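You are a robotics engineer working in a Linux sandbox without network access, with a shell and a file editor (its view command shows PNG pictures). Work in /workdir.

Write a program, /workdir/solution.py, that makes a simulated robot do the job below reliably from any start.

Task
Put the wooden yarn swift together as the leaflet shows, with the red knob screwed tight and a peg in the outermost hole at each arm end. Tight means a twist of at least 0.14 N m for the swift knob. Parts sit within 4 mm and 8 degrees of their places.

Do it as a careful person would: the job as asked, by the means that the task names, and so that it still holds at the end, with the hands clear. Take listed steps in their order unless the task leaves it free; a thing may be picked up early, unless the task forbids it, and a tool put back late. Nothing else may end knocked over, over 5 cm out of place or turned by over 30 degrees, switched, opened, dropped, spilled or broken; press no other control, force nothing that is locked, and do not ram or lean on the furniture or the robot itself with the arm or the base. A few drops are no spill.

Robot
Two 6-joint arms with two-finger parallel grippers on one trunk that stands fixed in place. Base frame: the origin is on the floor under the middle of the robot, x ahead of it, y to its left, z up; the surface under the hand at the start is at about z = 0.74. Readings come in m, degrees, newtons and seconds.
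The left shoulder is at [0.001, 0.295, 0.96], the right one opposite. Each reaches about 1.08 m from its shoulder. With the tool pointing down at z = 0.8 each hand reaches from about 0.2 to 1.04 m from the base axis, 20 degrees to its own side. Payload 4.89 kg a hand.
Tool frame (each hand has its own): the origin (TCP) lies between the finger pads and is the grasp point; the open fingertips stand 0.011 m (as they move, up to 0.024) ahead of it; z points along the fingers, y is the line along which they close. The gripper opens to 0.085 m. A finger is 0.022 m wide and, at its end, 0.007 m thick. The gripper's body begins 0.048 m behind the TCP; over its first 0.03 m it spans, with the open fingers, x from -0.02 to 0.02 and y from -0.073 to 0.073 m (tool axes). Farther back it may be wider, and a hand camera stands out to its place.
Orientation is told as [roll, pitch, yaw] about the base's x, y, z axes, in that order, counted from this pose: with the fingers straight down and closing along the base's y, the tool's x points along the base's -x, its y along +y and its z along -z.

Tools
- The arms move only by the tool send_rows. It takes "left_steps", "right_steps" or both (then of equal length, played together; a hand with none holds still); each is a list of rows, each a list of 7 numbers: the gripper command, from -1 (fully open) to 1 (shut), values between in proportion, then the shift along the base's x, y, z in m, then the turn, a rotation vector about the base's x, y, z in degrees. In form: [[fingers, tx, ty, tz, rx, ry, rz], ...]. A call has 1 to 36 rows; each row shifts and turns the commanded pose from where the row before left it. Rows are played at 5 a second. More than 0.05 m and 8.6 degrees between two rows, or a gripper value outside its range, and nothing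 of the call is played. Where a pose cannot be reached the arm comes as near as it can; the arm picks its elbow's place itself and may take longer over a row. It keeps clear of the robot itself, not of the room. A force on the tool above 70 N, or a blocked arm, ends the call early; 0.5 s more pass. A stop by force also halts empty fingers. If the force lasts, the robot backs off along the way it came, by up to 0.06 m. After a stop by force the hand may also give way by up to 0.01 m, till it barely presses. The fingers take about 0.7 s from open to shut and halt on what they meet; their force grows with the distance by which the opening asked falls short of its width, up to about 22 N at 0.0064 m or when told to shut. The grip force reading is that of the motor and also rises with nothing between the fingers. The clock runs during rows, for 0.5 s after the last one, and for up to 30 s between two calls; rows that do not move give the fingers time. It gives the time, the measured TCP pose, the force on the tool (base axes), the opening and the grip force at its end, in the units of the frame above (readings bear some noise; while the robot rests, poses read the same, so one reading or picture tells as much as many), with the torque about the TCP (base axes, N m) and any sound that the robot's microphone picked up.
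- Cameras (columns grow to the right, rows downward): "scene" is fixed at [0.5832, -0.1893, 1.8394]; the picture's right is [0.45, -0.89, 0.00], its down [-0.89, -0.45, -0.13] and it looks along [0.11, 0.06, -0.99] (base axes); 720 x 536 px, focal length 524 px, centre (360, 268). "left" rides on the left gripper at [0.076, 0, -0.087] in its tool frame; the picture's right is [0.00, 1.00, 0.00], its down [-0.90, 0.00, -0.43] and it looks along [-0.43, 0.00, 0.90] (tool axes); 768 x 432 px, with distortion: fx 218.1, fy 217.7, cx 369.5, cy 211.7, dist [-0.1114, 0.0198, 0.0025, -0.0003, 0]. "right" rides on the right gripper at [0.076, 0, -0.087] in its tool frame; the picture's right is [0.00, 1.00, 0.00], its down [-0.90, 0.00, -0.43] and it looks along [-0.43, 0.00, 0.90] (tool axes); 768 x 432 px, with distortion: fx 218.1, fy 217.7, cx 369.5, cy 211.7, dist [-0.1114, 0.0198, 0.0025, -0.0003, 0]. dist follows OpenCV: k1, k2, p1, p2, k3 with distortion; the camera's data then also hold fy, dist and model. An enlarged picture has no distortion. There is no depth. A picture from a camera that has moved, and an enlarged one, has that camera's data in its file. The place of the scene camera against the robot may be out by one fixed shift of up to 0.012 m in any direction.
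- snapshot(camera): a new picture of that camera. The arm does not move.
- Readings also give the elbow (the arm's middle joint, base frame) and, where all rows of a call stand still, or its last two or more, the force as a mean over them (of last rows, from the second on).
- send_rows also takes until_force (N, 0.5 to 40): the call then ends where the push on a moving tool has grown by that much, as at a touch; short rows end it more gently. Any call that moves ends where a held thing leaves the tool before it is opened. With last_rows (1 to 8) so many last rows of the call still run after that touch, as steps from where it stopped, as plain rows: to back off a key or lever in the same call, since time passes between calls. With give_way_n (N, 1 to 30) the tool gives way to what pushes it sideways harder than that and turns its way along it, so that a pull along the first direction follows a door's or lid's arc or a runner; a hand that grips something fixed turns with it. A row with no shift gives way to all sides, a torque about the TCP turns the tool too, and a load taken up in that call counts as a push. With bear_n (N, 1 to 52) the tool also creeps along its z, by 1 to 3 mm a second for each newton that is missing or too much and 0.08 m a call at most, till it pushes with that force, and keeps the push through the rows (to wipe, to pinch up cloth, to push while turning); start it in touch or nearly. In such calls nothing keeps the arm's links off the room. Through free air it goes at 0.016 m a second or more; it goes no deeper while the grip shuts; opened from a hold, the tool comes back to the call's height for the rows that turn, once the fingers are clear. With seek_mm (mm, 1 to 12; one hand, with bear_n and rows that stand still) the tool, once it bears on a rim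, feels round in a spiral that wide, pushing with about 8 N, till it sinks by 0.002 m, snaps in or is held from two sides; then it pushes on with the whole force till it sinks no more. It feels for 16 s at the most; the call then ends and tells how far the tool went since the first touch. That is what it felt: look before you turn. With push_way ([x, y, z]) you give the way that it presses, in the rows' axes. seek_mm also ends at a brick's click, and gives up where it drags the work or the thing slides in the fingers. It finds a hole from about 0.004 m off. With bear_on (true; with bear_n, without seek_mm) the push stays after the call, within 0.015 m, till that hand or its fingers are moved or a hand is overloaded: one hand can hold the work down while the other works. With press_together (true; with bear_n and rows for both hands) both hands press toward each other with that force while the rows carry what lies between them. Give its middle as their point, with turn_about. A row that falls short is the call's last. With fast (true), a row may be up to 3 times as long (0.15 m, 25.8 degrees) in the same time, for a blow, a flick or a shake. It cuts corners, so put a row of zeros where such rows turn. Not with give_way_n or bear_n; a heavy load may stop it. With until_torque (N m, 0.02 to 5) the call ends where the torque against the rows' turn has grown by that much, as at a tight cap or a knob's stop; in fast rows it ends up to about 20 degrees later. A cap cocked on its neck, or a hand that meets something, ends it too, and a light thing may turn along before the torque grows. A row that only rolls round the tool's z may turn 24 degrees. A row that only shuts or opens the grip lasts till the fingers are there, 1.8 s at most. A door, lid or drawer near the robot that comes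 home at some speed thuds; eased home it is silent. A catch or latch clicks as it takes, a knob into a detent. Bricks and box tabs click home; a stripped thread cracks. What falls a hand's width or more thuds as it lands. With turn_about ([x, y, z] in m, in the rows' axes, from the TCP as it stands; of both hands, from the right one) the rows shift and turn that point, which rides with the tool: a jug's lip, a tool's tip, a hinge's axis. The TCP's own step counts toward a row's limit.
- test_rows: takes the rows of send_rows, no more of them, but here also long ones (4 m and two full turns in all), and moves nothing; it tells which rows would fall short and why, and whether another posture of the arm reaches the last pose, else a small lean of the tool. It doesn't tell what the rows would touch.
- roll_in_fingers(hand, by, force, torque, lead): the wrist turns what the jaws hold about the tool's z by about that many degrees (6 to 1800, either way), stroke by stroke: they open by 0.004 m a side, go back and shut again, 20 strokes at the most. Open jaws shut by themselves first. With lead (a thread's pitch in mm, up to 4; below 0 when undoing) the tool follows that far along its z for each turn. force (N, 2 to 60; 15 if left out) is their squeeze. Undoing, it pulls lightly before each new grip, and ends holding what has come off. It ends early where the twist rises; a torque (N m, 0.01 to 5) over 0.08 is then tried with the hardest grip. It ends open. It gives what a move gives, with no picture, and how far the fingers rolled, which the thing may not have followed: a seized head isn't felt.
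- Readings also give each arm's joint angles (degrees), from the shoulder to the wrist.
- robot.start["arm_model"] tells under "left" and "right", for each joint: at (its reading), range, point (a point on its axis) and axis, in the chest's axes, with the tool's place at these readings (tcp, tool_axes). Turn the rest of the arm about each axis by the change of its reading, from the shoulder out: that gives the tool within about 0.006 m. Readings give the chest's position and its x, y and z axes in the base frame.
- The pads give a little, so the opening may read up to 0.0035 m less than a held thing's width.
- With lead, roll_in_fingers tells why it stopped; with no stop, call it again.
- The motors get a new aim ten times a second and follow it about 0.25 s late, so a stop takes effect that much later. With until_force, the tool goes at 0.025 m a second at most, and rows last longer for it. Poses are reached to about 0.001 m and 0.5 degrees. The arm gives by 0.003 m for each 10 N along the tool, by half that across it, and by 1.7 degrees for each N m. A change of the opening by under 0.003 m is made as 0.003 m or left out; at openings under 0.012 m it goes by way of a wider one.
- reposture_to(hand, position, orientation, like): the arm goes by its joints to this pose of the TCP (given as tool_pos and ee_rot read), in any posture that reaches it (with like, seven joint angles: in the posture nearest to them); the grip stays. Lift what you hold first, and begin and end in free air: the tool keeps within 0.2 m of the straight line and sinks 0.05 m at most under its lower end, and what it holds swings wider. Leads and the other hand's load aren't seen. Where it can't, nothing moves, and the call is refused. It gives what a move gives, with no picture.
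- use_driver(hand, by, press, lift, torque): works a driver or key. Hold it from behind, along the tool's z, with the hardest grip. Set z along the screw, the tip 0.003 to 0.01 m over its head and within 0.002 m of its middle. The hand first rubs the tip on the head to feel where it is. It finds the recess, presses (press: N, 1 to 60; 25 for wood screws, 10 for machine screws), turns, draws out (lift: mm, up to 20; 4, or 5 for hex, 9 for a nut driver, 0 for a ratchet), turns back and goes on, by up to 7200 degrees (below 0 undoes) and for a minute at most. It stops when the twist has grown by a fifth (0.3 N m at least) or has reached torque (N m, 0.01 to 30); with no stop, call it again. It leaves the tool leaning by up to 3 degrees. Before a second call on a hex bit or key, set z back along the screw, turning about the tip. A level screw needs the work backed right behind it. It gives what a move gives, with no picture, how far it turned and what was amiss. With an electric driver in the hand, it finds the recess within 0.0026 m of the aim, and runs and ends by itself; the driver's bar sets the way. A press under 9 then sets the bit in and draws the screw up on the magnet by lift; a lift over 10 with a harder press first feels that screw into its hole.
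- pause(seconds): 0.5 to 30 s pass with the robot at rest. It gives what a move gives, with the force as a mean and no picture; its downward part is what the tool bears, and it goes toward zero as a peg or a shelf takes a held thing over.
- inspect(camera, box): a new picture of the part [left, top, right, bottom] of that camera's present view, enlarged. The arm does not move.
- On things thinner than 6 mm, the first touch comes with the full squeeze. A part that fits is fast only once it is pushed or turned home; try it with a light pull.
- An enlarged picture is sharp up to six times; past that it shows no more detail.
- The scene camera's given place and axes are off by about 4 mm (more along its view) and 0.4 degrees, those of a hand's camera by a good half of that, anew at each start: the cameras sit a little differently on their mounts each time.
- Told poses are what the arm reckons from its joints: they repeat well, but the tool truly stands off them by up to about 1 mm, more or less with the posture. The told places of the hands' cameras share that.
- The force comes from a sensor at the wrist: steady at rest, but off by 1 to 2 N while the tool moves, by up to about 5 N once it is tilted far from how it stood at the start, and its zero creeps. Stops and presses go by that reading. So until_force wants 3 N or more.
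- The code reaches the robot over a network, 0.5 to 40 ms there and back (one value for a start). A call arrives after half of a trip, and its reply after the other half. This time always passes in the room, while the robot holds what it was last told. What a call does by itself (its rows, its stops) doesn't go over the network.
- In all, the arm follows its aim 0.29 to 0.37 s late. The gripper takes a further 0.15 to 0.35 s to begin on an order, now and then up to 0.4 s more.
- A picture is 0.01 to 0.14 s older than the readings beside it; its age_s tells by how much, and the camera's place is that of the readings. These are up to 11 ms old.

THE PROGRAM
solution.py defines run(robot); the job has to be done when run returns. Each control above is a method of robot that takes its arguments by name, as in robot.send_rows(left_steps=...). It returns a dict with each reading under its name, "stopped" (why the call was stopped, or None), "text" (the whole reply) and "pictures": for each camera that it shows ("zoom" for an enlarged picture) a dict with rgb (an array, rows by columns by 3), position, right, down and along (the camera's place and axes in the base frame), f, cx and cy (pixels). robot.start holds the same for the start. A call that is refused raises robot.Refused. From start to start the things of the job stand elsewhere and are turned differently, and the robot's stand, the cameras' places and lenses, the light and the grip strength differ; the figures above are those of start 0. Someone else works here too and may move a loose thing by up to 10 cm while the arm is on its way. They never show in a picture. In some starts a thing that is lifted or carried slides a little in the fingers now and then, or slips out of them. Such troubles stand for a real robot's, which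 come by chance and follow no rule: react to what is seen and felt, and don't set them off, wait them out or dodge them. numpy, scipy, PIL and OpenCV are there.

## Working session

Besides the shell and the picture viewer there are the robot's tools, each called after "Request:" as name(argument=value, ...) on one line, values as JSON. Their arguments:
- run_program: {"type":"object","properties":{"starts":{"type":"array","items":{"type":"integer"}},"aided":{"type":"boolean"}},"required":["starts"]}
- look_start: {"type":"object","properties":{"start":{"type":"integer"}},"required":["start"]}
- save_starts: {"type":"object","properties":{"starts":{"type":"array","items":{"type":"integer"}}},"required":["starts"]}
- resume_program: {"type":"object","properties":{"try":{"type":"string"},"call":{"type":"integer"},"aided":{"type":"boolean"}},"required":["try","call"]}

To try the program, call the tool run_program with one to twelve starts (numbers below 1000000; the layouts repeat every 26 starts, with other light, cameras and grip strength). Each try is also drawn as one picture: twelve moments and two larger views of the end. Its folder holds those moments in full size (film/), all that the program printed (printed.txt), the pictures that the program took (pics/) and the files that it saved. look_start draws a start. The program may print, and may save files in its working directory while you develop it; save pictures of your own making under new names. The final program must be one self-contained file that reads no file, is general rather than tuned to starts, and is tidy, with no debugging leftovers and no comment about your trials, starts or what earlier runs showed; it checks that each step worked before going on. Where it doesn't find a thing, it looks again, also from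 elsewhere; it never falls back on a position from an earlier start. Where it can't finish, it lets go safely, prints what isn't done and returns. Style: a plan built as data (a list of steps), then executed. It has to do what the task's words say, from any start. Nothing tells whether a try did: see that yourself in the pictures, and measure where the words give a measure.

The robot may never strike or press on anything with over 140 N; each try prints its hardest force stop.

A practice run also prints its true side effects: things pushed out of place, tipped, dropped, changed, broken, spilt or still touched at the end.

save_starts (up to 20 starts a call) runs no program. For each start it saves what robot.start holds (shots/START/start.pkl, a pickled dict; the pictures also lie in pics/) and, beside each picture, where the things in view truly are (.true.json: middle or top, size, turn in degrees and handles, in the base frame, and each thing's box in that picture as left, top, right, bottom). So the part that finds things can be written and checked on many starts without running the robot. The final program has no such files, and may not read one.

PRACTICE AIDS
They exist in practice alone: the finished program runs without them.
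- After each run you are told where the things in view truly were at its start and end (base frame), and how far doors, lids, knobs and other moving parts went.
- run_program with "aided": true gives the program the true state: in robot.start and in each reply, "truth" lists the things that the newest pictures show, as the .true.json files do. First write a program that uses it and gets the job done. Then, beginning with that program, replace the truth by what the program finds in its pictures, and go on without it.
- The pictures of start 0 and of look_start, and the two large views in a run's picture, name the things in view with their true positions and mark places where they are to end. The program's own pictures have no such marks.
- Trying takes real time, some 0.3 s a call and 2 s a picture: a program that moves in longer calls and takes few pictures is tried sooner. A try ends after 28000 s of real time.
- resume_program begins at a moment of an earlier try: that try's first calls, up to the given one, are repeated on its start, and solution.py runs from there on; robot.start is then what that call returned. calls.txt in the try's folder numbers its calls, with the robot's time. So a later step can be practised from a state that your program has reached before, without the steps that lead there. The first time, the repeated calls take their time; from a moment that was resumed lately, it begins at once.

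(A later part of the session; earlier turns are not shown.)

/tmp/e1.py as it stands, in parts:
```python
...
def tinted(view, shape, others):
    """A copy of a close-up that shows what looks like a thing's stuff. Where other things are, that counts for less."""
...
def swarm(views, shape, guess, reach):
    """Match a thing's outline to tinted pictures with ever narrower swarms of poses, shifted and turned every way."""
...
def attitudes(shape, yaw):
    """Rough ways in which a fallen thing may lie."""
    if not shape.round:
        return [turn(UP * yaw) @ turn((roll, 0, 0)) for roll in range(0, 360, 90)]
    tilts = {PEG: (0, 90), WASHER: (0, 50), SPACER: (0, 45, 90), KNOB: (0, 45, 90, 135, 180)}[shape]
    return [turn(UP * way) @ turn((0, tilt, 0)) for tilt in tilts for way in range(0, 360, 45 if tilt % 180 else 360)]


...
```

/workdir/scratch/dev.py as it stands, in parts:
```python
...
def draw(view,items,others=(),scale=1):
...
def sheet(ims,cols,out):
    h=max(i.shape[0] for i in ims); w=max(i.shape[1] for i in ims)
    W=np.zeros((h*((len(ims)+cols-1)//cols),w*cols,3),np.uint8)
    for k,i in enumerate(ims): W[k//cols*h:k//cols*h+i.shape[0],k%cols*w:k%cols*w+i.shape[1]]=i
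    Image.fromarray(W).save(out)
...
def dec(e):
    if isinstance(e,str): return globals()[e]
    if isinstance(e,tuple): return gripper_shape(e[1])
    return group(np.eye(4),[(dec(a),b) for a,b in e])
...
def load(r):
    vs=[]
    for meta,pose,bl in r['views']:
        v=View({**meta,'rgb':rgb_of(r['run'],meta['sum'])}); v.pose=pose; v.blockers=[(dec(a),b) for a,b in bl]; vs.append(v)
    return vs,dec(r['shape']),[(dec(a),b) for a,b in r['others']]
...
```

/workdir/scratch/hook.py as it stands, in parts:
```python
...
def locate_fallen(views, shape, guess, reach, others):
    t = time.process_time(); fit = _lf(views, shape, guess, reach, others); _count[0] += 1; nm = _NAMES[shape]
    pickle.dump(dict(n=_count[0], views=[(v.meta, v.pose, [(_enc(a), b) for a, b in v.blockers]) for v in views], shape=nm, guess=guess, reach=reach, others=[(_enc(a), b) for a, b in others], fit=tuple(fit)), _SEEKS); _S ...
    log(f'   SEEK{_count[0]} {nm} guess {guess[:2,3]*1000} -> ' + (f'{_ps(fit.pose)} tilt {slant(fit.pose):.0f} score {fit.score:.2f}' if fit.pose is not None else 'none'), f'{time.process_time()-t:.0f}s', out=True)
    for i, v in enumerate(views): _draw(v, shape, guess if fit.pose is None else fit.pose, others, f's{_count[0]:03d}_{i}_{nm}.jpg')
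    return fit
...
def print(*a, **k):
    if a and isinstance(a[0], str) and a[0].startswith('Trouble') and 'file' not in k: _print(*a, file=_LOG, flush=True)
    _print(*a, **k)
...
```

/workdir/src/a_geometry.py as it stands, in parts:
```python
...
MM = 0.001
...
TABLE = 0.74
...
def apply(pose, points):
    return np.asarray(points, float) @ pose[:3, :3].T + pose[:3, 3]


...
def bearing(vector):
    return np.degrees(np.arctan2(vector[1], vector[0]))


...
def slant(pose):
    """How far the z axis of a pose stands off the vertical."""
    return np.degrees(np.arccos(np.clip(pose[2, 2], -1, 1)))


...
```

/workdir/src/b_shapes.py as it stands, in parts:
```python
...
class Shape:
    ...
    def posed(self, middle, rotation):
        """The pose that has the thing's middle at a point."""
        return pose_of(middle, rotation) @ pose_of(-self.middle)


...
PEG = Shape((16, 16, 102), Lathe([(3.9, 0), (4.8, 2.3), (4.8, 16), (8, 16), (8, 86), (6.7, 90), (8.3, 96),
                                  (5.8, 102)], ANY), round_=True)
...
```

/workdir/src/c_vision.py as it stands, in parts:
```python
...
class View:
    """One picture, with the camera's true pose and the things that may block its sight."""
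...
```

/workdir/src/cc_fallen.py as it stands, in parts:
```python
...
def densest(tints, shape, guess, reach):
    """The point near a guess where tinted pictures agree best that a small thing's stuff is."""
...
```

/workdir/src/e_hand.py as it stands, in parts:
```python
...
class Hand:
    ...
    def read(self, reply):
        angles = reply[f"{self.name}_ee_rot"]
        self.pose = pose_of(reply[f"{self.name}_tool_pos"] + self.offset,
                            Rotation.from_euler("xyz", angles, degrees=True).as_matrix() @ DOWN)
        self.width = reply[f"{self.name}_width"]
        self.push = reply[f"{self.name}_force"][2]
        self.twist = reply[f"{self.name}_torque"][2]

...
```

View /workdir/scratch/a.png

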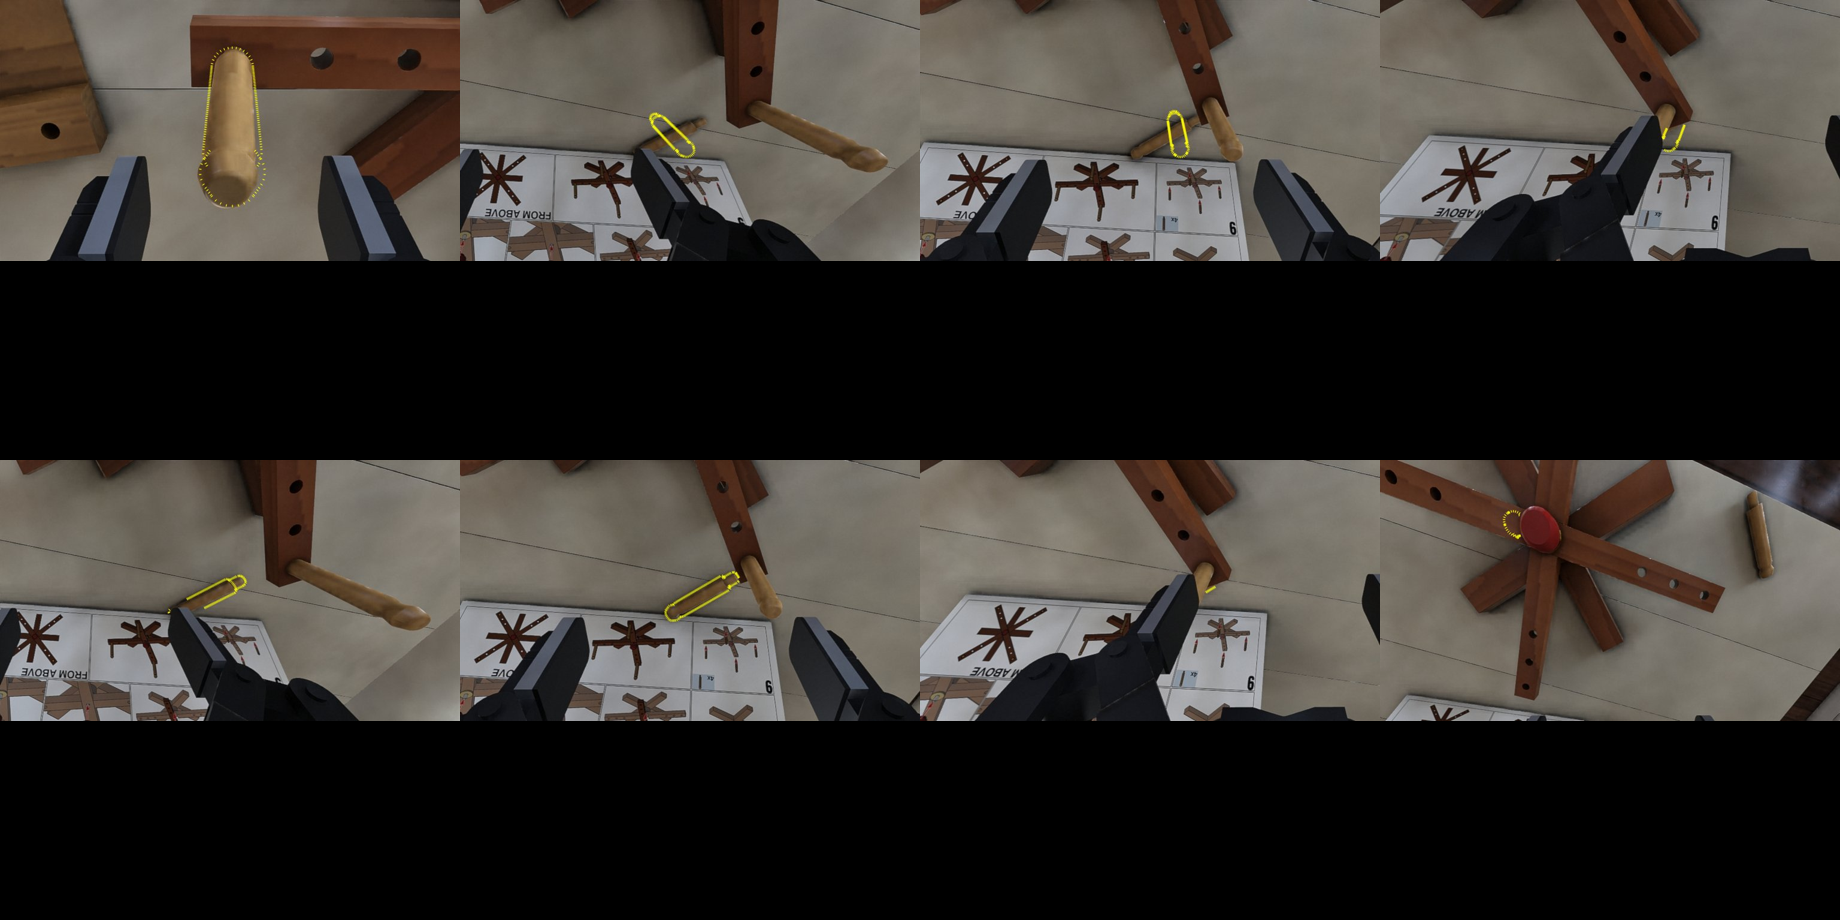

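```bash
cd /workdir; cat src/e_hand.py; ls -la data | head; du -sh data runs shots; sed -n 30,60p scratch/dev.py; ls scratch | head -100
```

```text
# ---------------------------------------------------------------- the hands

DOWN = np.diag([-1.0, 1.0, -1.0])
WIDEST = 85 * MM


def tool_pose(position, yaw=0.0, lean=0.0):
    """The tool pointing down and leaning toward the yaw; its camera is on the side away from the yaw."""
    return pose_of(position, turn(UP * yaw) @ turn((0, -lean, 0)) @ DOWN)


class Hand:
    """One arm with its gripper and camera. It keeps track of the pose it was told and of what it holds."""

    def __init__(self, robot, name):
        self.robot, self.name = robot, name
        model = robot.start["arm_model"][name]
        points, axes = np.array(model["point"]), np.array(model["axis"])
        self.base = points[0] + robot.start["chest position"]
        self.sideways = (points[5] - points[0]) @ axes[1]
        self.span = np.linalg.norm(np.cross(np.diff(points[[1, 3, 4]], axis=0), axes[1]), axis=1).sum()
        self.wrist = abs((points[6] - points[5]) @ axes[5])
        self.length = abs((model["tcp"] - points[5]) @ axes[6])
        self.offset = np.zeros(3)
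        self.read(robot.start)
        self.aim, self.opening = self.pose, WIDEST
        self.lens = View(robot.start["pictures"][name])
        self.camera, self.mount = inverse(self.pose) @ self.lens.told, np.eye(4)
        self.held, self.hold, self.idle_push = None, None, 0.0

    def read(self, reply):
        angles = reply[f"{self.name}_ee_rot"]
        self.pose = pose_of(reply[f"{self.name}_tool_pos"] + self.offset,
                            Rotation.from_euler("xyz", angles, degrees=True).as_matrix() @ DOWN)
        self.width = reply[f"{self.name}_width"]
        self.push = reply[f"{self.name}_force"][2]
        self.twist = reply[f"{self.name}_torque"][2]

    def correct(self, mount, shift):
        """Take over how the camera sits on its mount and how far the arm's reckoning is out."""
        self.mount, self.offset = mount, self.offset + shift
        self.pose, self.aim = shifted(self.pose, shift), shifted(self.aim, shift)

    def bones(self, pose):
        """For a tool pose: the arm's heading, the axis of the middle wrist joint, and where the forearm ends."""
        centre = pose[:3, 3] - self.length * pose[:3, 2] - self.base
        heading = bearing(centre) - np.degrees(np.arcsin(np.clip(self.sideways / np.hypot(*centre[:2]), -1, 1)))
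        across = along(heading + 90)
        outward = unit(np.cross(pose[:3, 2], across))
        return heading, outward, centre - self.sideways * across - self.wrist * outward

    def posture(self, pose):
        """For a tool pose: the share of its span that the arm needs, its heading and the tool's spin from that."""
        heading, outward, joint = self.bones(pose)
        return np.linalg.norm(joint) / self.span, heading, bearing(-outward @ pose[:3, :2])

    def hulls(self, pose, opening):
        """Balls (x, y, z and radius) that cover the gripper, and balls that cover wrist and forearm."""
        gripper = gripper_hull(opening)
        gripper[:, :3] = apply(pose, gripper[:, :3])
        heading, _, joint = self.bones(pose)
        across = along(heading + 90)
        elbow = (joint + unit(np.cross(joint, across)) * np.sqrt(max(self.span ** 2 - joint @ joint, 0))) / 2
        links = np.vstack([np.linspace(joint, joint + self.sideways * across, 4), np.linspace(joint, elbow, 9)])
        return gripper, np.insert(links + self.base, 3, 62 * MM, axis=1)

    def strain(self, pose):
        """How awkward a pose is for the arm; infinite where it is out of reach."""
        stretch, _, spin = self.posture(pose)
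        if not 0.4 < stretch < 0.994 or abs(spin) > 170 or slant(pose) < 120:
            return np.inf
        return 3 * ramp(stretch, 0.95, 0.994) ** 2 + (spin / 170) ** 2

    def drawn_in(self, pose):
        """The pose, brought toward the arm's base as far as is needed to reach it."""
        while self.posture(pose)[0] > 0.996:
            pose = shifted(pose, along(self.posture(pose)[1]) * -MM)
        return pose

    def between(self, start, end, pace, turn_pace=8):
        """Poses on the way from one pose to another; the wrist never turns through its dead angle."""
        ends = []
        for pose in (start, end):
            _, heading, spin = self.posture(pose)
            lean = turn_between(turn(UP * (heading + spin)) @ DOWN, pose[:3, :3])
            ends.append(np.concatenate([pose[:3, 3], lean, [heading + spin]]))
        change = ends[1] - ends[0]
        count = max(np.linalg.norm(change[:3]) / pace, (np.linalg.norm(change[3:6]) + abs(change[6])) / turn_pace, 1)
        return [pose_of(v[:3], turn(v[3:6]) @ turn(UP * v[6]) @ DOWN)
                for v in np.linspace(*ends, int(np.ceil(count)) + 1)[1:]]

    def play(self, poses, **options):
        """Send the rows that lead through the poses. Returns why the arm stopped early, if it did."""
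        fingers = 1 - 2 * self.opening / WIDEST
        for first in range(0, len(poses), 36):
            path = [self.aim, *poses[first:first + 36]]
            rows = [[float(value) for value in (fingers, *(b - a)[:3, 3], *turn_between(a[:3, :3], b[:3, :3]))]
                    for a, b in zip(path, path[1:])]
            reply = self.robot.send_rows(**{f"{self.name}_steps": rows}, **options)
            self.read(reply)
            astray = np.linalg.norm((self.pose - path[-1])[:3, 3]) > 2.5 * MM
            self.aim = self.pose if reply["stopped"] or astray else path[-1]
            self.check_hold()
            if reply["stopped"]:
                return reply["stopped"]
        return None

    def check_hold(self):
        if self.held and self.width < self.held.shape.width_in(self.hold) - 7 * MM:
            lost, self.held = self.held, None
            lost.pose = self.pose @ self.hold
            raise lost.doubt("slipped out of the fingers")

    def move(self, *targets, pace=40 * MM):
        """Go through free air and come to rest."""
        for way in (targets, targets[-1:]):
            stops = [self.aim, *way]
            path = [self.drawn_in(pose) for a, b in zip(stops, stops[1:]) for pose in self.between(a, b, pace)]
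            stopped = self.play(path + path[-1:] * 2)
            if stopped:
                break
            if np.linalg.norm((self.pose - path[-1])[:3, 3]) < 2.5 * MM:
                return
        raise Trouble(f"the {self.name} hand did not get where it was sent ({stopped})")

    def sink(self, height, pace, force=4.0):
        """Go slowly straight down until the TCP is at a height, or to a touch. Returns whether there was one."""
        target = raised(self.aim, height - self.aim[2, 3])
        return self.play(self.between(self.aim, target, pace), until_force=force) is not None

    def press(self, poses, force, **options):
        """Go through some poses while pressing straight down."""
        return self.play(poses, bear_n=max(1.0, float(force + self.idle_push)), push_way=[0, 0, -1], **options)

    def roll(self, angle):
        """Turn what stands between the fingers, stroke by stroke. Returns whether it began to resist."""
        reply = self.robot.roll_in_fingers(hand=self.name, by=angle, force=15, torque=0.07, lead=PITCH / MM)
        self.read(reply)
        self.aim, self.opening = self.pose, self.width
        return reply["stopped"] is not None

    def swing(self, axis, angle, step):
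        """Poses that turn the tool clockwise about an upright line through a point."""
        centre = pose_of(axis)
        return [centre @ level(0, 0, 0, -yaw) @ inverse(centre) @ self.aim
                for yaw in np.linspace(0, angle, round(abs(angle) / step) + 1)]

    def settle(self, target, point=(0, 0, 0), play=0.4 * MM):
        """Put a point of the tool right where a pose has it. Coming from one side makes the joints' friction repeat."""
        aside = UP * 5 * MM + along(self.posture(target)[1] + 90) * 2.5 * MM
        for gain in (1, 1, 0.7, 0.5):
            self.aim = shifted(self.aim, gain * (apply(self.pose, point) - apply(self.aim, point)))
            self.play([shifted(target, aside * share) for share in (1, 1, 1, 0.5, 0, 0)])
            if np.linalg.norm((apply(self.pose, point) - apply(target, point))[:2]) < play:
                break
        self.aim, self.idle_push = raised(self.aim, (self.pose - self.aim)[2, 3]), self.push

    def set_opening(self, opening):
        self.opening = min(opening, WIDEST)
        self.play([self.aim])

    def view(self, picture):
        view = View({**picture, "position": picture["position"] + self.offset}, self.mount)
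        view.tool = view.told @ inverse(self.camera)
        view.blockers.append((gripper_shape(self.width), view.tool))
        return view

    def overview(self):
        return self.view(self.robot.snapshot(camera=self.name)["pictures"][self.name])

    def close_up(self, points):
        """An enlarged picture of the region round some points."""
        pixels = self.lens.project(points, self.pose @ self.camera @ self.mount)
        low, high = np.clip(pixels.min(0), 0, self.lens.size), np.clip(pixels.max(0), 0, self.lens.size)
        half = np.minimum(np.maximum((high - low) / 2 + 6, (64, 36)), self.lens.size / 2)
        middle = np.clip((low + high) / 2, half, self.lens.size - half)
        box = [int(round(value)) for value in (*(middle - half), *(middle + half))]
        return self.view(self.robot.inspect(camera=self.name, box=box)["pictures"]["zoom"])
total 2100
drwxr-xr-x  3 agent agent    4096 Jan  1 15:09 .
drwxr-xr-x 10 agent agent    4096 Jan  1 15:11 ..
-rw-r--r--  1 agent agent 2137522 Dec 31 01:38 obs_018_start4.pkl
drwxr-xr-x  2 agent agent    4096 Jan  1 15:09 survey
34M	data
1.5G	runs
177M	shots
_idx={}
def rgb_of(run,total):
    if run not in _idx:
        _idx[run]={int(np.array(Image.open(f).convert('RGB')).astype(np.int64).sum()):f for f in glob.glob(f'/workdir/runs/{run}/pics/*.png')}
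    return np.array(Image.open(_idx[run][total]).convert('RGB'))
def records(run):
    f=open(f'/workdir/runs/{run}/fits.pkl','rb')
    while True:
        try: r=pickle.load(f)
        except EOFError: return
        r['run']=run; yield r
def load(r):
    vs=[]
    for meta,pose,bl in r['views']:
        v=View({**meta,'rgb':rgb_of(r['run'],meta['sum'])}); v.pose=pose; v.blockers=[(dec(a),b) for a,b in bl]; vs.append(v)
    return vs,dec(r['shape']),[(dec(a),b) for a,b in r['others']]
def replay(r):
    vs,sh,ot=load(r); L=r['locate']
    return (locate(vs,sh,L['guess'],L['reach'],L['turn_reach'],L['height'],ot) if L else refine(vs,sh,r['guess'],r['spread'],r['play'],ot,r['prior'])),vs,sh,ot
a.png
a.txt
b.png
b.txt
bundle.py
bundle2.py
c.png
common.py
dev.py
e1.py
e2.py
e3.py
e80.py
e81.py
ed.py
hook.py
l.sh
lib0.py
m.py
m0.png
m1.png
m2.png
mont.py
o1.txt
o2.txt
orth.py
orth2.py
p.py
sk.py
st.py
t1.py
t10.py
t11.py
t12.py
t13.py
t14.py
t15.py
t16.py
t17.py
t18.py
t2.py
t20.py
t21.py
t22.py
t23.py
t24.py
t25.py
t3.py
t30.py
t31.py
t32.py
t4.py
t40.py
t41.py
t42.py
t43.py
t44.py
t45.py
t46.py
t47.py
t48.py
t49.py
t5.py
t50.py
t51.py
t52.py
t53.py
t54.py
t55.py
t56.py
t6.py
t7.py
t8.py
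t9.py
tri.pkl
tri.py
x_81.py
x_83.py
x_beside.py
x_dims.py
x_drag.py
x_drops.py
x_fit.py
x_knob.py
x_knob2.py
x_one.py
x_peg.py
x_seek.py
x_settle.py
x_swing.py
x_to7.py
x_twist.py
```

```bash
cd /workdir; cat src/d_map.py; sed -n 1,95p src/c_vision.py; sed -n 1,95p src/f_bench.py
```

```text
# ---------------------------------------------------------------- the table from above

class TableMap:
    """The table as wide pictures show it, redrawn from above, in colours relative to its top."""

    CELL = 2.5 * MM
    CORNER, CELLS = np.array([0.42, -0.92]), (360, 600)

    def __init__(self, views):
        self.views = views
        self.grid = np.moveaxis(np.indices(self.CELLS), 0, -1) * self.CELL + self.CORNER
        self.hues = self.colours(TABLE + 15 * MM)
        self.top = self.find_top()

    def colours(self, height):
        """The hues at a height; each cell takes them from the nearest camera that sees it."""
        points = np.dstack([self.grid, np.full(self.CELLS, height)]).reshape(-1, 3)
        merged, nearest = np.full((len(points), 3), [-3.0, 0, 0]), np.full(len(points), np.inf)
        for view in self.views:
            distance = np.where(view.shows(points), np.linalg.norm(points - view.eye, axis=1), np.inf)
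            colours = hues(view.sample(view.project(points), 0.8))
            colours = against_table(colours, colours[distance < 1.25 * distance.min()])
            merged[distance < nearest] = colours[distance < nearest]
            nearest = np.minimum(nearest, distance)
        return merged.reshape(*self.CELLS, 3).astype(np.float32)

    def find_top(self):
        """The table's front, right and left edge, as the x of the first and the y of the others."""
        light, red, yellow = np.moveaxis(self.colours(TABLE), -1, 0)
        plain = (light > -0.6) & (np.abs(red) < 0.17) & (np.abs(yellow) < 0.22)
        front = np.argmax(plain.mean(1) > 0.5 * plain.mean(1).max())
        across = np.flatnonzero(plain[front:front + 100].mean(0) > 0.5)
        return self.grid[front, 0, 0], self.grid[0, across[0], 1], self.grid[0, across[-1], 1]

    def inside(self, points):
        """How far points lie inside the table's edges."""
        front, right, left = self.top
        return np.min([points[..., 0] - front, points[..., 1] - right, left - points[..., 1]], 0)

    def patches(self, shape, count, size=None, taken=()):
        """Level poses where a patch of a thing's colour and size stands out, the best first."""
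        cells = np.dstack([self.grid, np.full(self.CELLS, TABLE + 10 * MM)])
        mask = likeness(shape, self.hues) * (self.inside(self.grid) > -5 * MM)
        for other, pose in taken:
            mask = mask * (other.distance(pose, cells) > 4 * MM)
        length, width = (int(side / self.CELL) // 2 * 2 + 1 for side in (shape.size[:2] if size is None else size))
        rim = 5 if min(length, width) > 20 else 4
        inside, ends, sides = np.zeros((3, length + 2 * rim + 4, width + 2 * rim + 8), np.float32)
        inside[rim + 3:-rim - 3, rim + 5:-rim - 5] = 1
        ends[:rim, rim + 4:-rim - 4] = ends[-rim:, rim + 4:-rim - 4] = 1
        sides[rim:-rim, :rim] = sides[rim:-rim, -rim:] = 1
        template = inside / inside.sum() - 0.3 * ends / ends.sum() - 0.6 * sides / sides.sum()
        span = int(np.hypot(*template.shape)) // 2 * 2 + 1
        best, yaws = np.full(self.CELLS, -1.0), np.zeros(self.CELLS)
        for yaw in [0] if length == width else range(0, 180, 3):
            spin = cv2.getRotationMatrix2D(tuple((np.array(template.shape[::-1]) - 1) / 2), yaw, 1)
            spin[:, 2] += (span - np.array(template.shape[::-1])) / 2
            score = cv2.filter2D(mask.astype(np.float32), -1, cv2.warpAffine(template, spin, (span, span)))
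            yaws[score > best], best = yaw, np.maximum(best, score)
        found = []
        while len(found) < count and best.max() > 0.3:
            cell = np.unravel_index(best.argmax(), best.shape)
            pose = level(*self.grid[cell], TABLE, yaws[cell])
            found.append(pose)
            local = np.abs((self.grid - pose[:2, 3]) @ pose[:2, :2])
            best[np.all(local < np.array([length * 0.6, width * 0.9]) * self.CELL, -1)] = -1
        return found

    def views_of(self, pose):
        """The pictures taken from near enough a place to show it well."""
        distances = np.array([np.linalg.norm(view.eye - pose[:3, 3]) for view in self.views])
        return [view for view, distance in zip(self.views, distances) if distance < 1.12 * distances.min()]

    def find_leaflet(self, scene):
        """The leaflet stands somewhere at the back and faces the robot."""
        fits = []
        for x, y in itertools.product((1.04, 0.96, 1.12, 1.2), (-0.16, -0.32, 0.0)):
            rough = search([scene, *self.views], LEAFLET, level(x, y, TABLE), (0.04, 0.08), 12)
            near, far = (locate(views, LEAFLET, rough, 20 * MM, 2, height=3) for views in (self.views, [scene]))
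            fits.append(Fit(near.pose if apart(near.pose, far.pose) < 0.03 else far.pose,
                            (near.score + far.score) / 2, {}))
            if fits[-1].score > 0.75:
                break
        return max(fits, key=lambda fit: fit.score)


# ---------------------------------------------------------------- pictures

class View:
    """One picture, with the camera's true pose and the things that may block its sight."""

    def __init__(self, picture, mount=np.eye(4), blockers=()):
        axes = np.stack([picture["right"], picture["down"], picture["along"]], 1)
        self.told = pose_of(picture["position"], Rotation.from_matrix(axes).as_matrix())
        self.pose, self.blockers = self.told @ mount, list(blockers)
        self.focal = np.array([picture["f"], picture.get("fy", picture["f"])])
        self.centre = np.array([picture["cx"], picture["cy"]])
        self.distortion = picture.get("dist")
        self.rgb = np.asarray(picture["rgb"], np.float32)
        self.size = np.array(self.rgb.shape[1::-1])
        self.smoothed = {}

    @property
    def eye(self):
        return self.pose[:3, 3]

    def project(self, points, camera=None):
        seen = apply(inverse(self.pose if camera is None else camera), points)
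        depth = np.maximum(seen[..., 2], 1e-3)
        x, y = seen[..., 0] / depth, seen[..., 1] / depth
        if self.distortion is not None:
            k1, k2, p1, p2, k3 = self.distortion
            r2 = x * x + y * y
            gain = 1 + r2 * (k1 + r2 * (k2 + r2 * k3))
            x, y = (x * gain + 2 * p1 * x * y + p2 * (r2 + 2 * x * x),
                    y * gain + p1 * (r2 + 2 * y * y) + 2 * p2 * x * y)
        return np.stack([x, y], -1) * self.focal + self.centre

    def pixel_size(self, point):
        return max(apply(inverse(self.pose), point)[2], 0.03) / self.focal[0]

    def shows(self, points, others=()):
        pixels = self.project(points)
        shown = np.all((pixels > 3) & (pixels < self.size - 4), -1)
        for shape, pose in [*self.blockers, *others]:
            shown &= ~shape.hides(pose, points, self.eye)
        return shown

    def sample(self, pixels, blur):
        """The colours at the pixels, smoothed over about so many pixels."""
        blur = round(2 * max(blur, 0.5)) / 2
        if blur not in self.smoothed:
            self.smoothed[blur] = cv2.GaussianBlur(self.rgb, (0, 0), blur)
        flat = pixels.reshape(-1, 2).astype(np.float32)
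        padded = np.pad(flat, ((0, 1024 - len(flat) % 1024), (0, 0))).reshape(-1, 1024, 2)
        colours = cv2.remap(self.smoothed[blur], padded, None, cv2.INTER_LINEAR, borderMode=cv2.BORDER_REPLICATE)
        return colours.reshape(-1, 3)[:len(flat)].reshape(*pixels.shape[:-1], 3)

    def edges(self, shape, pose, others=()):
        """The edges of a thing that this picture shows, with their pixels and outward normals."""
        edges = shape.outline(pose, self.eye)
        edges = choose(edges, self.shows(apply(pose, edges.points), others))
        behind = apply(pose, edges.points + edges.outward * MM)
        behind += unit(behind - self.eye) * 0.25
        for other, place in others:
            backed = other.hides(place, behind, self.eye) & (edges.kinds != HOLE)
            edges = edges._replace(kinds=np.where(backed, ANY, edges.kinds))
        pixels = self.project(apply(pose, edges.points))
        ahead, outside = (self.project(apply(pose, edges.points + way * 0.1 * MM)) - pixels
                          for way in (edges.tangents, edges.outward))
        normals = unit(ahead[:, ::-1] * [1, -1])
        return edges, pixels, normals * np.where(np.sum(normals * outside, 1) < 0, -1, 1)[:, None]


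def hues(rgb):
    """Log brightness, log red/green and log green/blue; light and shade hardly change the last two."""
    logs = np.log(rgb + 8)
    return np.stack([logs.mean(-1), logs[..., 0] - logs[..., 1], logs[..., 1] - logs[..., 2]], -1)


def against_table(colours, seen):
    """Hues relative to those of the table top, which is the brightest common thing among the hues seen."""
    return colours - np.median(seen[seen[:, 0] > np.median(seen[:, 0]) - 0.2], 0)


def likeness(shape, colours):
    """How much some hues, relative to the table top, look like the stuff that a thing is made of."""
    light, red, yellow = np.moveaxis(colours, -1, 0)
    if shape is KNOB:
        return ramp(red, 0.6, 0.9) * ramp(red - yellow, 0.4, 0.7)
    if shape is SPACER:
        return ramp(light, -0.6, -1.0) * ramp(red, 0.05, 0.18) * ramp(red, 0.7, 0.5) * ramp(yellow, 0.45, 0.3)
    if shape is WASHER:
        return ramp(yellow, 0.55, 0.85) * ramp(yellow - red, 0.2, 0.45)
    if shape is PEG:
        return ramp(light, -0.55, -0.3) * ramp(yellow, 0.12, 0.25) * ramp(red, 0.5, 0.35)
    if shape is RACK:
        return ramp(yellow, 0.25, 0.4) * ramp(yellow - red, -0.05, 0.1)
    return ramp(red, 0.3, 0.45) * ramp(red, 1.1, 0.9) * ramp(yellow - red, 0.1, 0.0) * ramp(light, -2.0, -1.7)


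# ---------------------------------------------------------------- what is where

class Thing:
    """A part or a fixture. Once it is doubted, its pose only tells where it was last."""

    def __init__(self, name, shape, pose=None):
        self.name, self.shape, self.pose = name, shape, pose
        self.taken_from, self.seat = [], None
        self.seated, self.racked, self.doubted = False, False, False

    def doubt(self, what):
        """Have the thing looked for anew. Returns the trouble to raise."""
        self.seated, self.doubted = False, True
        return Trouble(f"the {self.name} {what}")

    def settle_at(self, pose):
        self.pose, self.seated, self.doubted = pose, True, False

    @property
    def known(self):
        return self.pose is not None and not self.doubted

    @property
    def flat(self):
        """Whether it lies on the table, the right way up."""
        return slant(self.pose) < 3 and abs(self.pose[2, 3] - TABLE) < 3 * MM

    @property
    def tumbled(self):
        return slant(self.pose) > (4 if self.shape is WASHER else 10 if self.shape.round else 45)


def twins(shape, pose):
    """The poses in which a thing looks the same as in this one and is gripped along a level line."""
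    poses = [pose @ level(0, 0, 0, yaw) for yaw in range(0, 360, 10 if shape.round else 180)]
    return [twin for twin in poses if abs(twin[2, 1]) < 0.15 or not shape.round]


def middle_of(shape, pose, margin=0.0):
    """Points round the part of a thing that a close-up has to show."""
    half = np.minimum(shape.size[:2] / 2, 0.11 if shape is RACK else 0.03) + margin
    return apply(pose, list(itertools.product((-half[0], half[0]), (-half[1], half[1]), (0, shape.height))))


class Bench:
    """The table, the things on it and the room between them."""

    def __init__(self):
        kit = [("rack", RACK), ("lower arm", LOWER_ARM), ("upper arm", UPPER_ARM), ("cross foot", CROSS_FOOT),
               ("pin foot", PIN_FOOT), ("knob", KNOB), ("spacer", SPACER), ("leaflet", LEAFLET)]
        self.things = [Thing(*entry) for entry in kit + [("washer", WASHER)] * 2 + [("peg", PEG)] * 4]
        self.map = None

    def one(self, shape):
        return next(thing for thing in self.things if thing.shape is shape)

    def besides(self, *left_out):
        """Shape and pose of each thing whose place is known, except these."""
        return [(thing.shape, thing.pose) for thing in self.things if thing.known and thing not in left_out]

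    def near(self, pose, *left_out):
        """The things that may show beside or in front of something at a pose."""
        return [(shape, place) for shape, place in self.besides(*left_out) if shape.distance(place, pose[:3, 3]) < 0.13]

    def shift(self, things, old, new):
        """Things that move as one went from an old pose to a new one."""
        for thing in things:
            thing.pose = new @ inverse(old) @ thing.pose

    def swift(self):
        return [thing for thing in self.things if thing.seated]

    def rotor(self):
        """The arms and the pegs in them."""
        return [thing for thing in self.swift() if thing.shape in (LOWER_ARM, UPPER_ARM, PEG)]

    def gap(self, balls, *left_out):
        """The least distance between some balls and the things."""
        middle = balls[:, :3].mean(0)
        extent = np.linalg.norm(balls[:, :3] - middle, axis=1).max() + 0.1
        return min([0.05] + [np.min(shape.distance(pose, balls[:, :3]) - balls[:, 3])
                             for shape, pose in self.besides(*left_out) if shape.distance(pose, middle) < extent])

    def room(self, hand, tool, opening, *left_out):
        """How near an arm and its gripper come to anything. The fingertips may go right down to the table."""
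        gripper, links = hand.hulls(tool, opening)
        balls = np.vstack([gripper, links])
        above = balls[:, 2] - balls[:, 3] - TABLE
        if above.min() <= 0:
            return 0.0
        return min(self.gap(gripper, *left_out), self.gap(links, *left_out), above[balls[:, 3] > 0].min() - 5 * MM)

    def room_for(self, thing, pose, slide=0.0):
```

```bash
cd /workdir; grep -H "SEEK.* PEG" runs/*/log.txt | awk '{for(i=1;i<=NF;i++) if($i=="score" && $(i+1)>0.55 && $(i+1)<=0.8) print}' | sed 's/runs\///; s/log.txt: *//' | cut -c1-170; echo; grep -H "SEEK.* PEG" runs/*/log.txt | awk '{for(i=1;i<=NF;i++) if($i=="score" && $(i+1)>0.8) print}' | wc -l; for d in runs/*; do n=$(ls $d | grep -c "^s[0-9]*_0_"); [ $n -gt 0 ] && [ -s $d/seeks.pkl ] && echo -n "$(basename $d):$n "; done
```

```text
056_start44/SEEK183 PEG guess [567.5 -20. ] -> [583.5  14.9 768. ] yaw 0.0 sl 0.0 tilt 0 score 0.71 4s
056_start47/SEEK195 PEG guess [1020.  -75.] -> [970.8 -35.3 812.4] yaw 28.7 sl 87.8 tilt 92 score 0.64 5s
056_start47/SEEK197 PEG guess [970.8 -35.3] -> [1064.1  -13.2  759.9] yaw -168.3 sl 55.7 tilt 56 score 0.77 4s
056_start47/SEEK203 PEG guess [1064.1  -13.2] -> [1073.4   -1.1  806.3] yaw -162.3 sl 89.4 tilt 89 score 0.73 5s
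056_start47/SEEK209 PEG guess [1073.4   -1.1] -> [1014.4  -18.2  845.6] yaw 13.1 sl 53.0 tilt 127 score 0.63 4s
057_start61/SEEK235 PEG guess [608.1 -40.5] -> [609.7 -40.9 789. ] yaw 0.0 sl 0.0 tilt 0 score 0.73 5s
078_start107/SEEK217 PEG guess [ 875. -650.] -> [ 834.  -557.7  749.7] yaw -89.7 sl 15.7 tilt 16 score 0.64 4s
078_start107/SEEK271 PEG guess [ 875. -650.] -> [ 833.9 -557.8  750. ] yaw -89.7 sl 15.8 tilt 16 score 0.63 5s

31
042_start13:8 042_start23:10 042_start24:4 042_start25:5 042_start26:5 042_start27:9 042_start28:5 042_start29:13 042_start31:6 042_start32:7 042_start4:11 042_start7:6 043_start26:2 045_start29:4 046_start23:1 047_start32:5 048_start31:3 049_start25:1 050_start32:5 051_start32:5 052_start32:5 053_start32:2 054_start32:2 055_start32:1 056_start40:2 056_start42:4 056_start44:2 056_start47:15 057_start53:1 057_start57:4 057_start58:1 057_start59:1 057_start61:1 059_start56:1 060_start65:1 060_start66:3 060_start70:1 060_start72:2 060_start74:1 063_start77:1 063_start81:3 063_start83:2 064_start83:28 065_start83:10 066_start83:22 067_start83:8 068_start83:7 069_start83:2 070_start83:4 071_start81:11 075_start74:1 077_start103:2 077_start105:2 077_start110:1 078_start107:89 
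```

```bash
cd /workdir; cat > scratch/t57.py <<'E'
exec(open('/workdir/scratch/dev.py').read())
def seeks(run):
    f=open(f'/workdir/runs/{run}/seeks.pkl','rb')
    while True:
        try: r=pickle.load(f)
        except EOFError: return
        r['run']=run; yield r
def clean(path):
    im=cv2.imread(path)[...,::-1].copy(); r,g,b=np.moveaxis(im.astype(int),-1,0)
    m=((g>150)&(r>150)&(g-b>70)&(abs(r-g)<28)).astype(np.uint8); m=cv2.dilate(m,np.ones((5,5),np.uint8))
    return cv2.inpaint(im,m,3,cv2.INPAINT_TELEA)
def sload(r):
    vs=[]
    for i,(meta,pose,bl) in enumerate(r['views']):
        v=View({**meta,'rgb':clean(f"/workdir/runs/{r['run']}/s{r['n']:03d}_{i}_{r['shape']}.jpg")}); v.pose=pose; v.blockers=[(dec(a),b) for a,b in bl]; vs.append(v)
    return vs,dec(r['shape']),[(dec(a),b) for a,b in r['others']]
def brief(f): return 'none' if f[0] is None else f"{apply(f[0],PEG.middle)*1000} ax {bearing(f[0][:3,2]):.0f} tilt {slant(f[0]):.0f} sc {f[1]:.2f}"
if __name__=='__main__' and len(sys.argv)>1:
    run=sys.argv[1]; ns=list(map(int,sys.argv[2:])); ims=[]
    for r in seeks(run):
        if r['n'] in ns or not ns and r['shape']=='PEG':
            vs,sh,ot=sload(r)
            tints=[tinted(v,sh,ot) for v in vs]; d=densest(tints,sh,np.array([*apply(r['guess'],sh.middle)[:2],TABLE+.03]),r['reach'])
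            f=locate_fallen(vs,sh,r['guess'],r['reach'],ot)
            print(r['n'],'was',brief(r['fit']),'| now',brief(f),'| densest',d*1000,flush=True)
            if ns: ims+=[cv2.resize(draw(v,[(sh,f.pose)],ot),(320,200)) for v in vs]+[cv2.resize((t.rgb*255).astype(np.uint8),(320,200)) for t in tints]
    if ims: sheet(ims,6,'/workdir/scratch/a.png')
E
cd /tmp/b 2>/dev/null || mkdir -p /tmp/b; cd /tmp/b; python /workdir/scratch/t57.py 078_start107 103 156 203 217 361 408
```

```text
103 was [978.73 -33.1  720.69] ax 0 tilt 0 sc 0.00 | now [979.8  -37.29 723.52] ax 0 tilt 0 sc 0.00 | densest [953.81 -22.75 748.  ]
156 was [991.04 -34.98 717.09] ax 0 tilt 0 sc 0.00 | now [1007.29  -57.35  727.75] ax 0 tilt 0 sc 0.00 | densest [975.  -37.5 748. ]
203 was [987.45 -32.69 720.68] ax 0 tilt 0 sc 0.00 | now [956.22 -64.33 780.78] ax -108 tilt 47 sc 0.47 | densest [972.5 -40.  754. ]
217 was [ 834.11 -571.47  798.8 ] ax -90 tilt 16 sc 0.64 | now [ 832.45 -574.48  834.52] ax -88 tilt 15 sc 0.42 | densest [ 825. -580.  814.]
361 was [963.77 -19.45 716.66] ax 0 tilt 0 sc 0.00 | now [998.31 -54.22 728.47] ax 0 tilt 0 sc 0.00 | densest [972.5 -40.  754. ]
408 was [985.86 -54.58 749.64] ax -44 tilt 88 sc 0.88 | now [989.38 -54.96 751.31] ax -44 tilt 89 sc 0.84 | densest [965. -40. 760.]
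```

View /workdir/scratch/a.png

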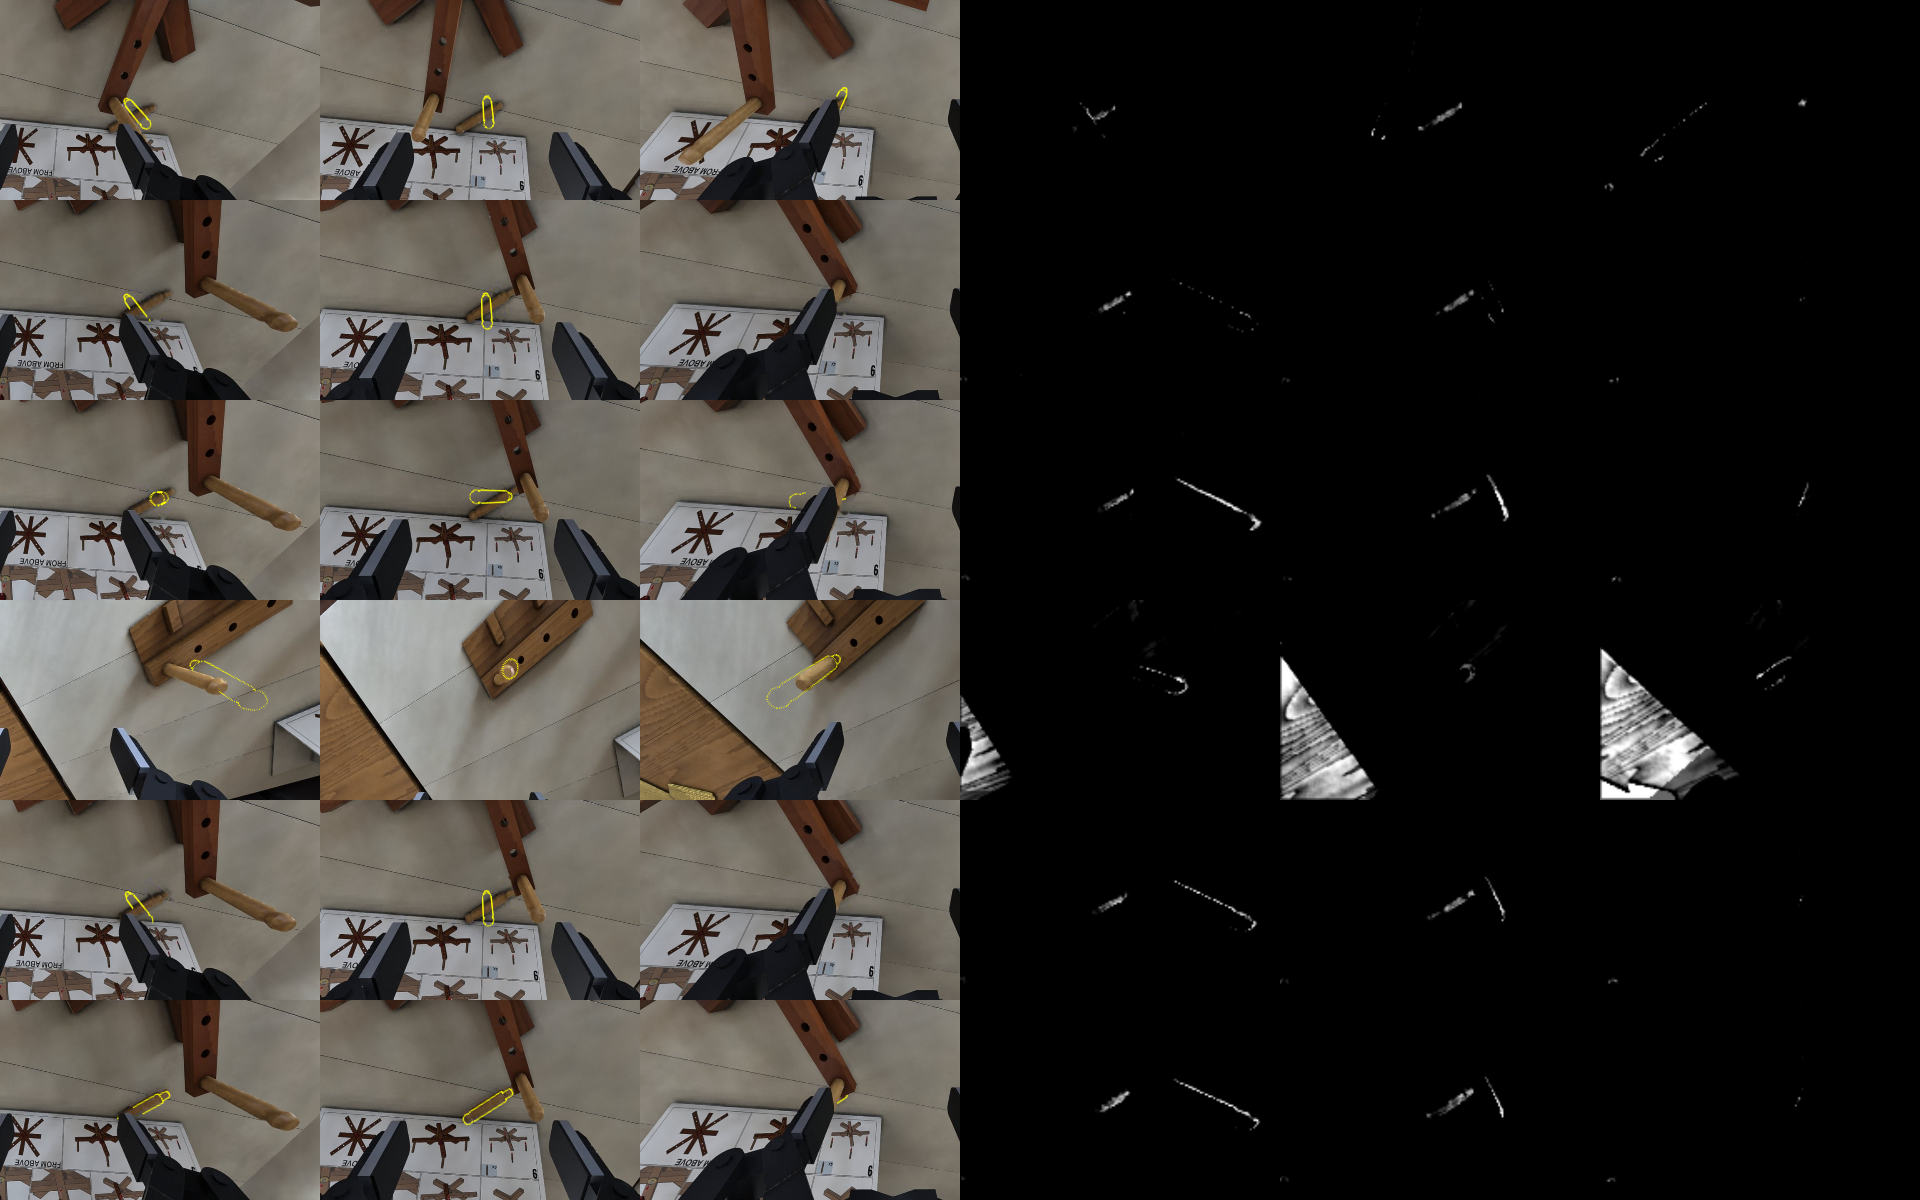

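```bash
cd /tmp/b; cat > /workdir/scratch/t58.py <<'E'
import sys; A=sys.argv[1:]; sys.argv=sys.argv[:1]
exec(open('/workdir/scratch/t57.py').read())
for r in seeks('078_start107'):
    if r['n'] in (103,156,203,361,408,8,51):
        vs,sh,ot=sload(r)
        tints=[tinted(v,sh,ot) for v in vs]; d=densest(tints,sh,np.array([*apply(r['guess'],sh.middle)[:2],TABLE+.03]),r['reach'])
        print(r['n'],d*1000)
        for nm,pics,*how in (('tint',tints,tint_steps,7*MM),('col',vs,colour_steps,3*MM)):
            rough=[swarm(pics,sh,sh.posed(d,a),40*MM,*how) for a in attitudes(sh,0)]
            for f in sorted(rough,key=lambda f:-f.score)[:3]: print('   ',nm,brief(f))
E
python /workdir/scratch/t58.py
```

```text
8 [655.  112.5 748. ]
    tint [655.85 113.58 750.  ] ax 45 tilt 92 sc 0.93
    tint [656.19 115.12 749.5 ] ax -134 tilt 87 sc 0.82
    tint [655.02 114.82 748.15] ax -132 tilt 88 sc 0.71
    col [656.5  109.87 749.17] ax 46 tilt 89 sc 1.07
    col [657.09 107.9  738.37] ax -138 tilt 78 sc 0.97
    col [618.9   93.56 716.5 ] ax 90 tilt 91 sc 0.94
51 [630.8  -48.37 778.  ]
    tint [661.97 -59.56 773.63] ax -21 tilt 89 sc 0.48
    tint [648.48 -61.85 732.88] ax 138 tilt 28 sc 0.48
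    tint [661.63 -59.47 773.33] ax -20 tilt 91 sc 0.44
    col [674.83 -62.99 772.51] ax 157 tilt 90 sc 1.28
    col [671.25 -61.48 773.84] ax -23 tilt 92 sc 1.23
    col [675.87 -62.97 771.87] ax 158 tilt 89 sc 1.22
103 [953.81 -22.75 748.  ]
    tint [986.82 -30.24 715.37] ax -12 tilt 135 sc 0.42
    tint [985.48 -28.45 716.22] ax -12 tilt 135 sc 0.42
    tint [987.83 -32.06 722.43] ax 159 tilt 50 sc 0.33
    col [984.84 -57.07 753.85] ax -49 tilt 80 sc 1.08
    col [990.49 -63.74 753.28] ax -21 tilt 118 sc 1.06
    col [986.35 -57.47 749.08] ax 132 tilt 96 sc 0.99
156 [975.  -37.5 748. ]
    tint [986.42 -30.62 732.35] ax 81 tilt 133 sc 0.23
    tint [995.56 -44.82 727.2 ] ax -8 tilt 137 sc 0.23
    tint [998.17 -45.3  725.63] ax 170 tilt 45 sc 0.23
    col [986.67 -53.   744.76] ax -37 tilt 101 sc 1.17
    col [988.57 -54.03 744.84] ax 132 tilt 96 sc 1.09
    col [987.39 -47.34 740.24] ax -14 tilt 121 sc 1.07
203 [972.5 -40.  754. ]
    tint [993.76 -50.07 730.21] ax -19 tilt 133 sc 0.36
    tint [994.55 -49.51 732.19] ax 167 tilt 47 sc 0.33
    tint [997.13 -51.67 733.84] ax -16 tilt 127 sc 0.32
    col [987.37 -54.19 743.58] ax -51 tilt 80 sc 1.17
    col [983.17 -55.91 750.03] ax 128 tilt 103 sc 1.12
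    col [994.57 -35.83 727.88] ax -15 tilt 111 sc 1.07
361 [972.5 -40.  754. ]
    tint [984.79 -45.34 743.08] ax 169 tilt 42 sc 0.35
    tint [990.11 -46.92 737.13] ax -11 tilt 138 sc 0.35
    tint [990.52 -44.93 729.66] ax -5 tilt 138 sc 0.35
    col [990.02 -48.57 737.23] ax -51 tilt 78 sc 1.13
    col [988.86 -55.59 744.2 ] ax 129 tilt 98 sc 1.08
    col [980.45 -45.64 744.  ] ax -13 tilt 128 sc 1.07
408 [965. -40. 760.]
    tint [986.41 -52.2  750.36] ax -50 tilt 79 sc 0.33
    tint [967.75 -16.42 736.28] ax -91 tilt 49 sc 0.32
    tint [968.11  -6.59 729.38] ax 80 tilt 134 sc 0.31
    col [987.43 -43.54 736.59] ax -38 tilt 96 sc 1.14
    col [988.18 -44.05 736.28] ax 143 tilt 82 sc 1.09
    col [989.64 -51.36 740.79] ax -23 tilt 112 sc 1.08
```

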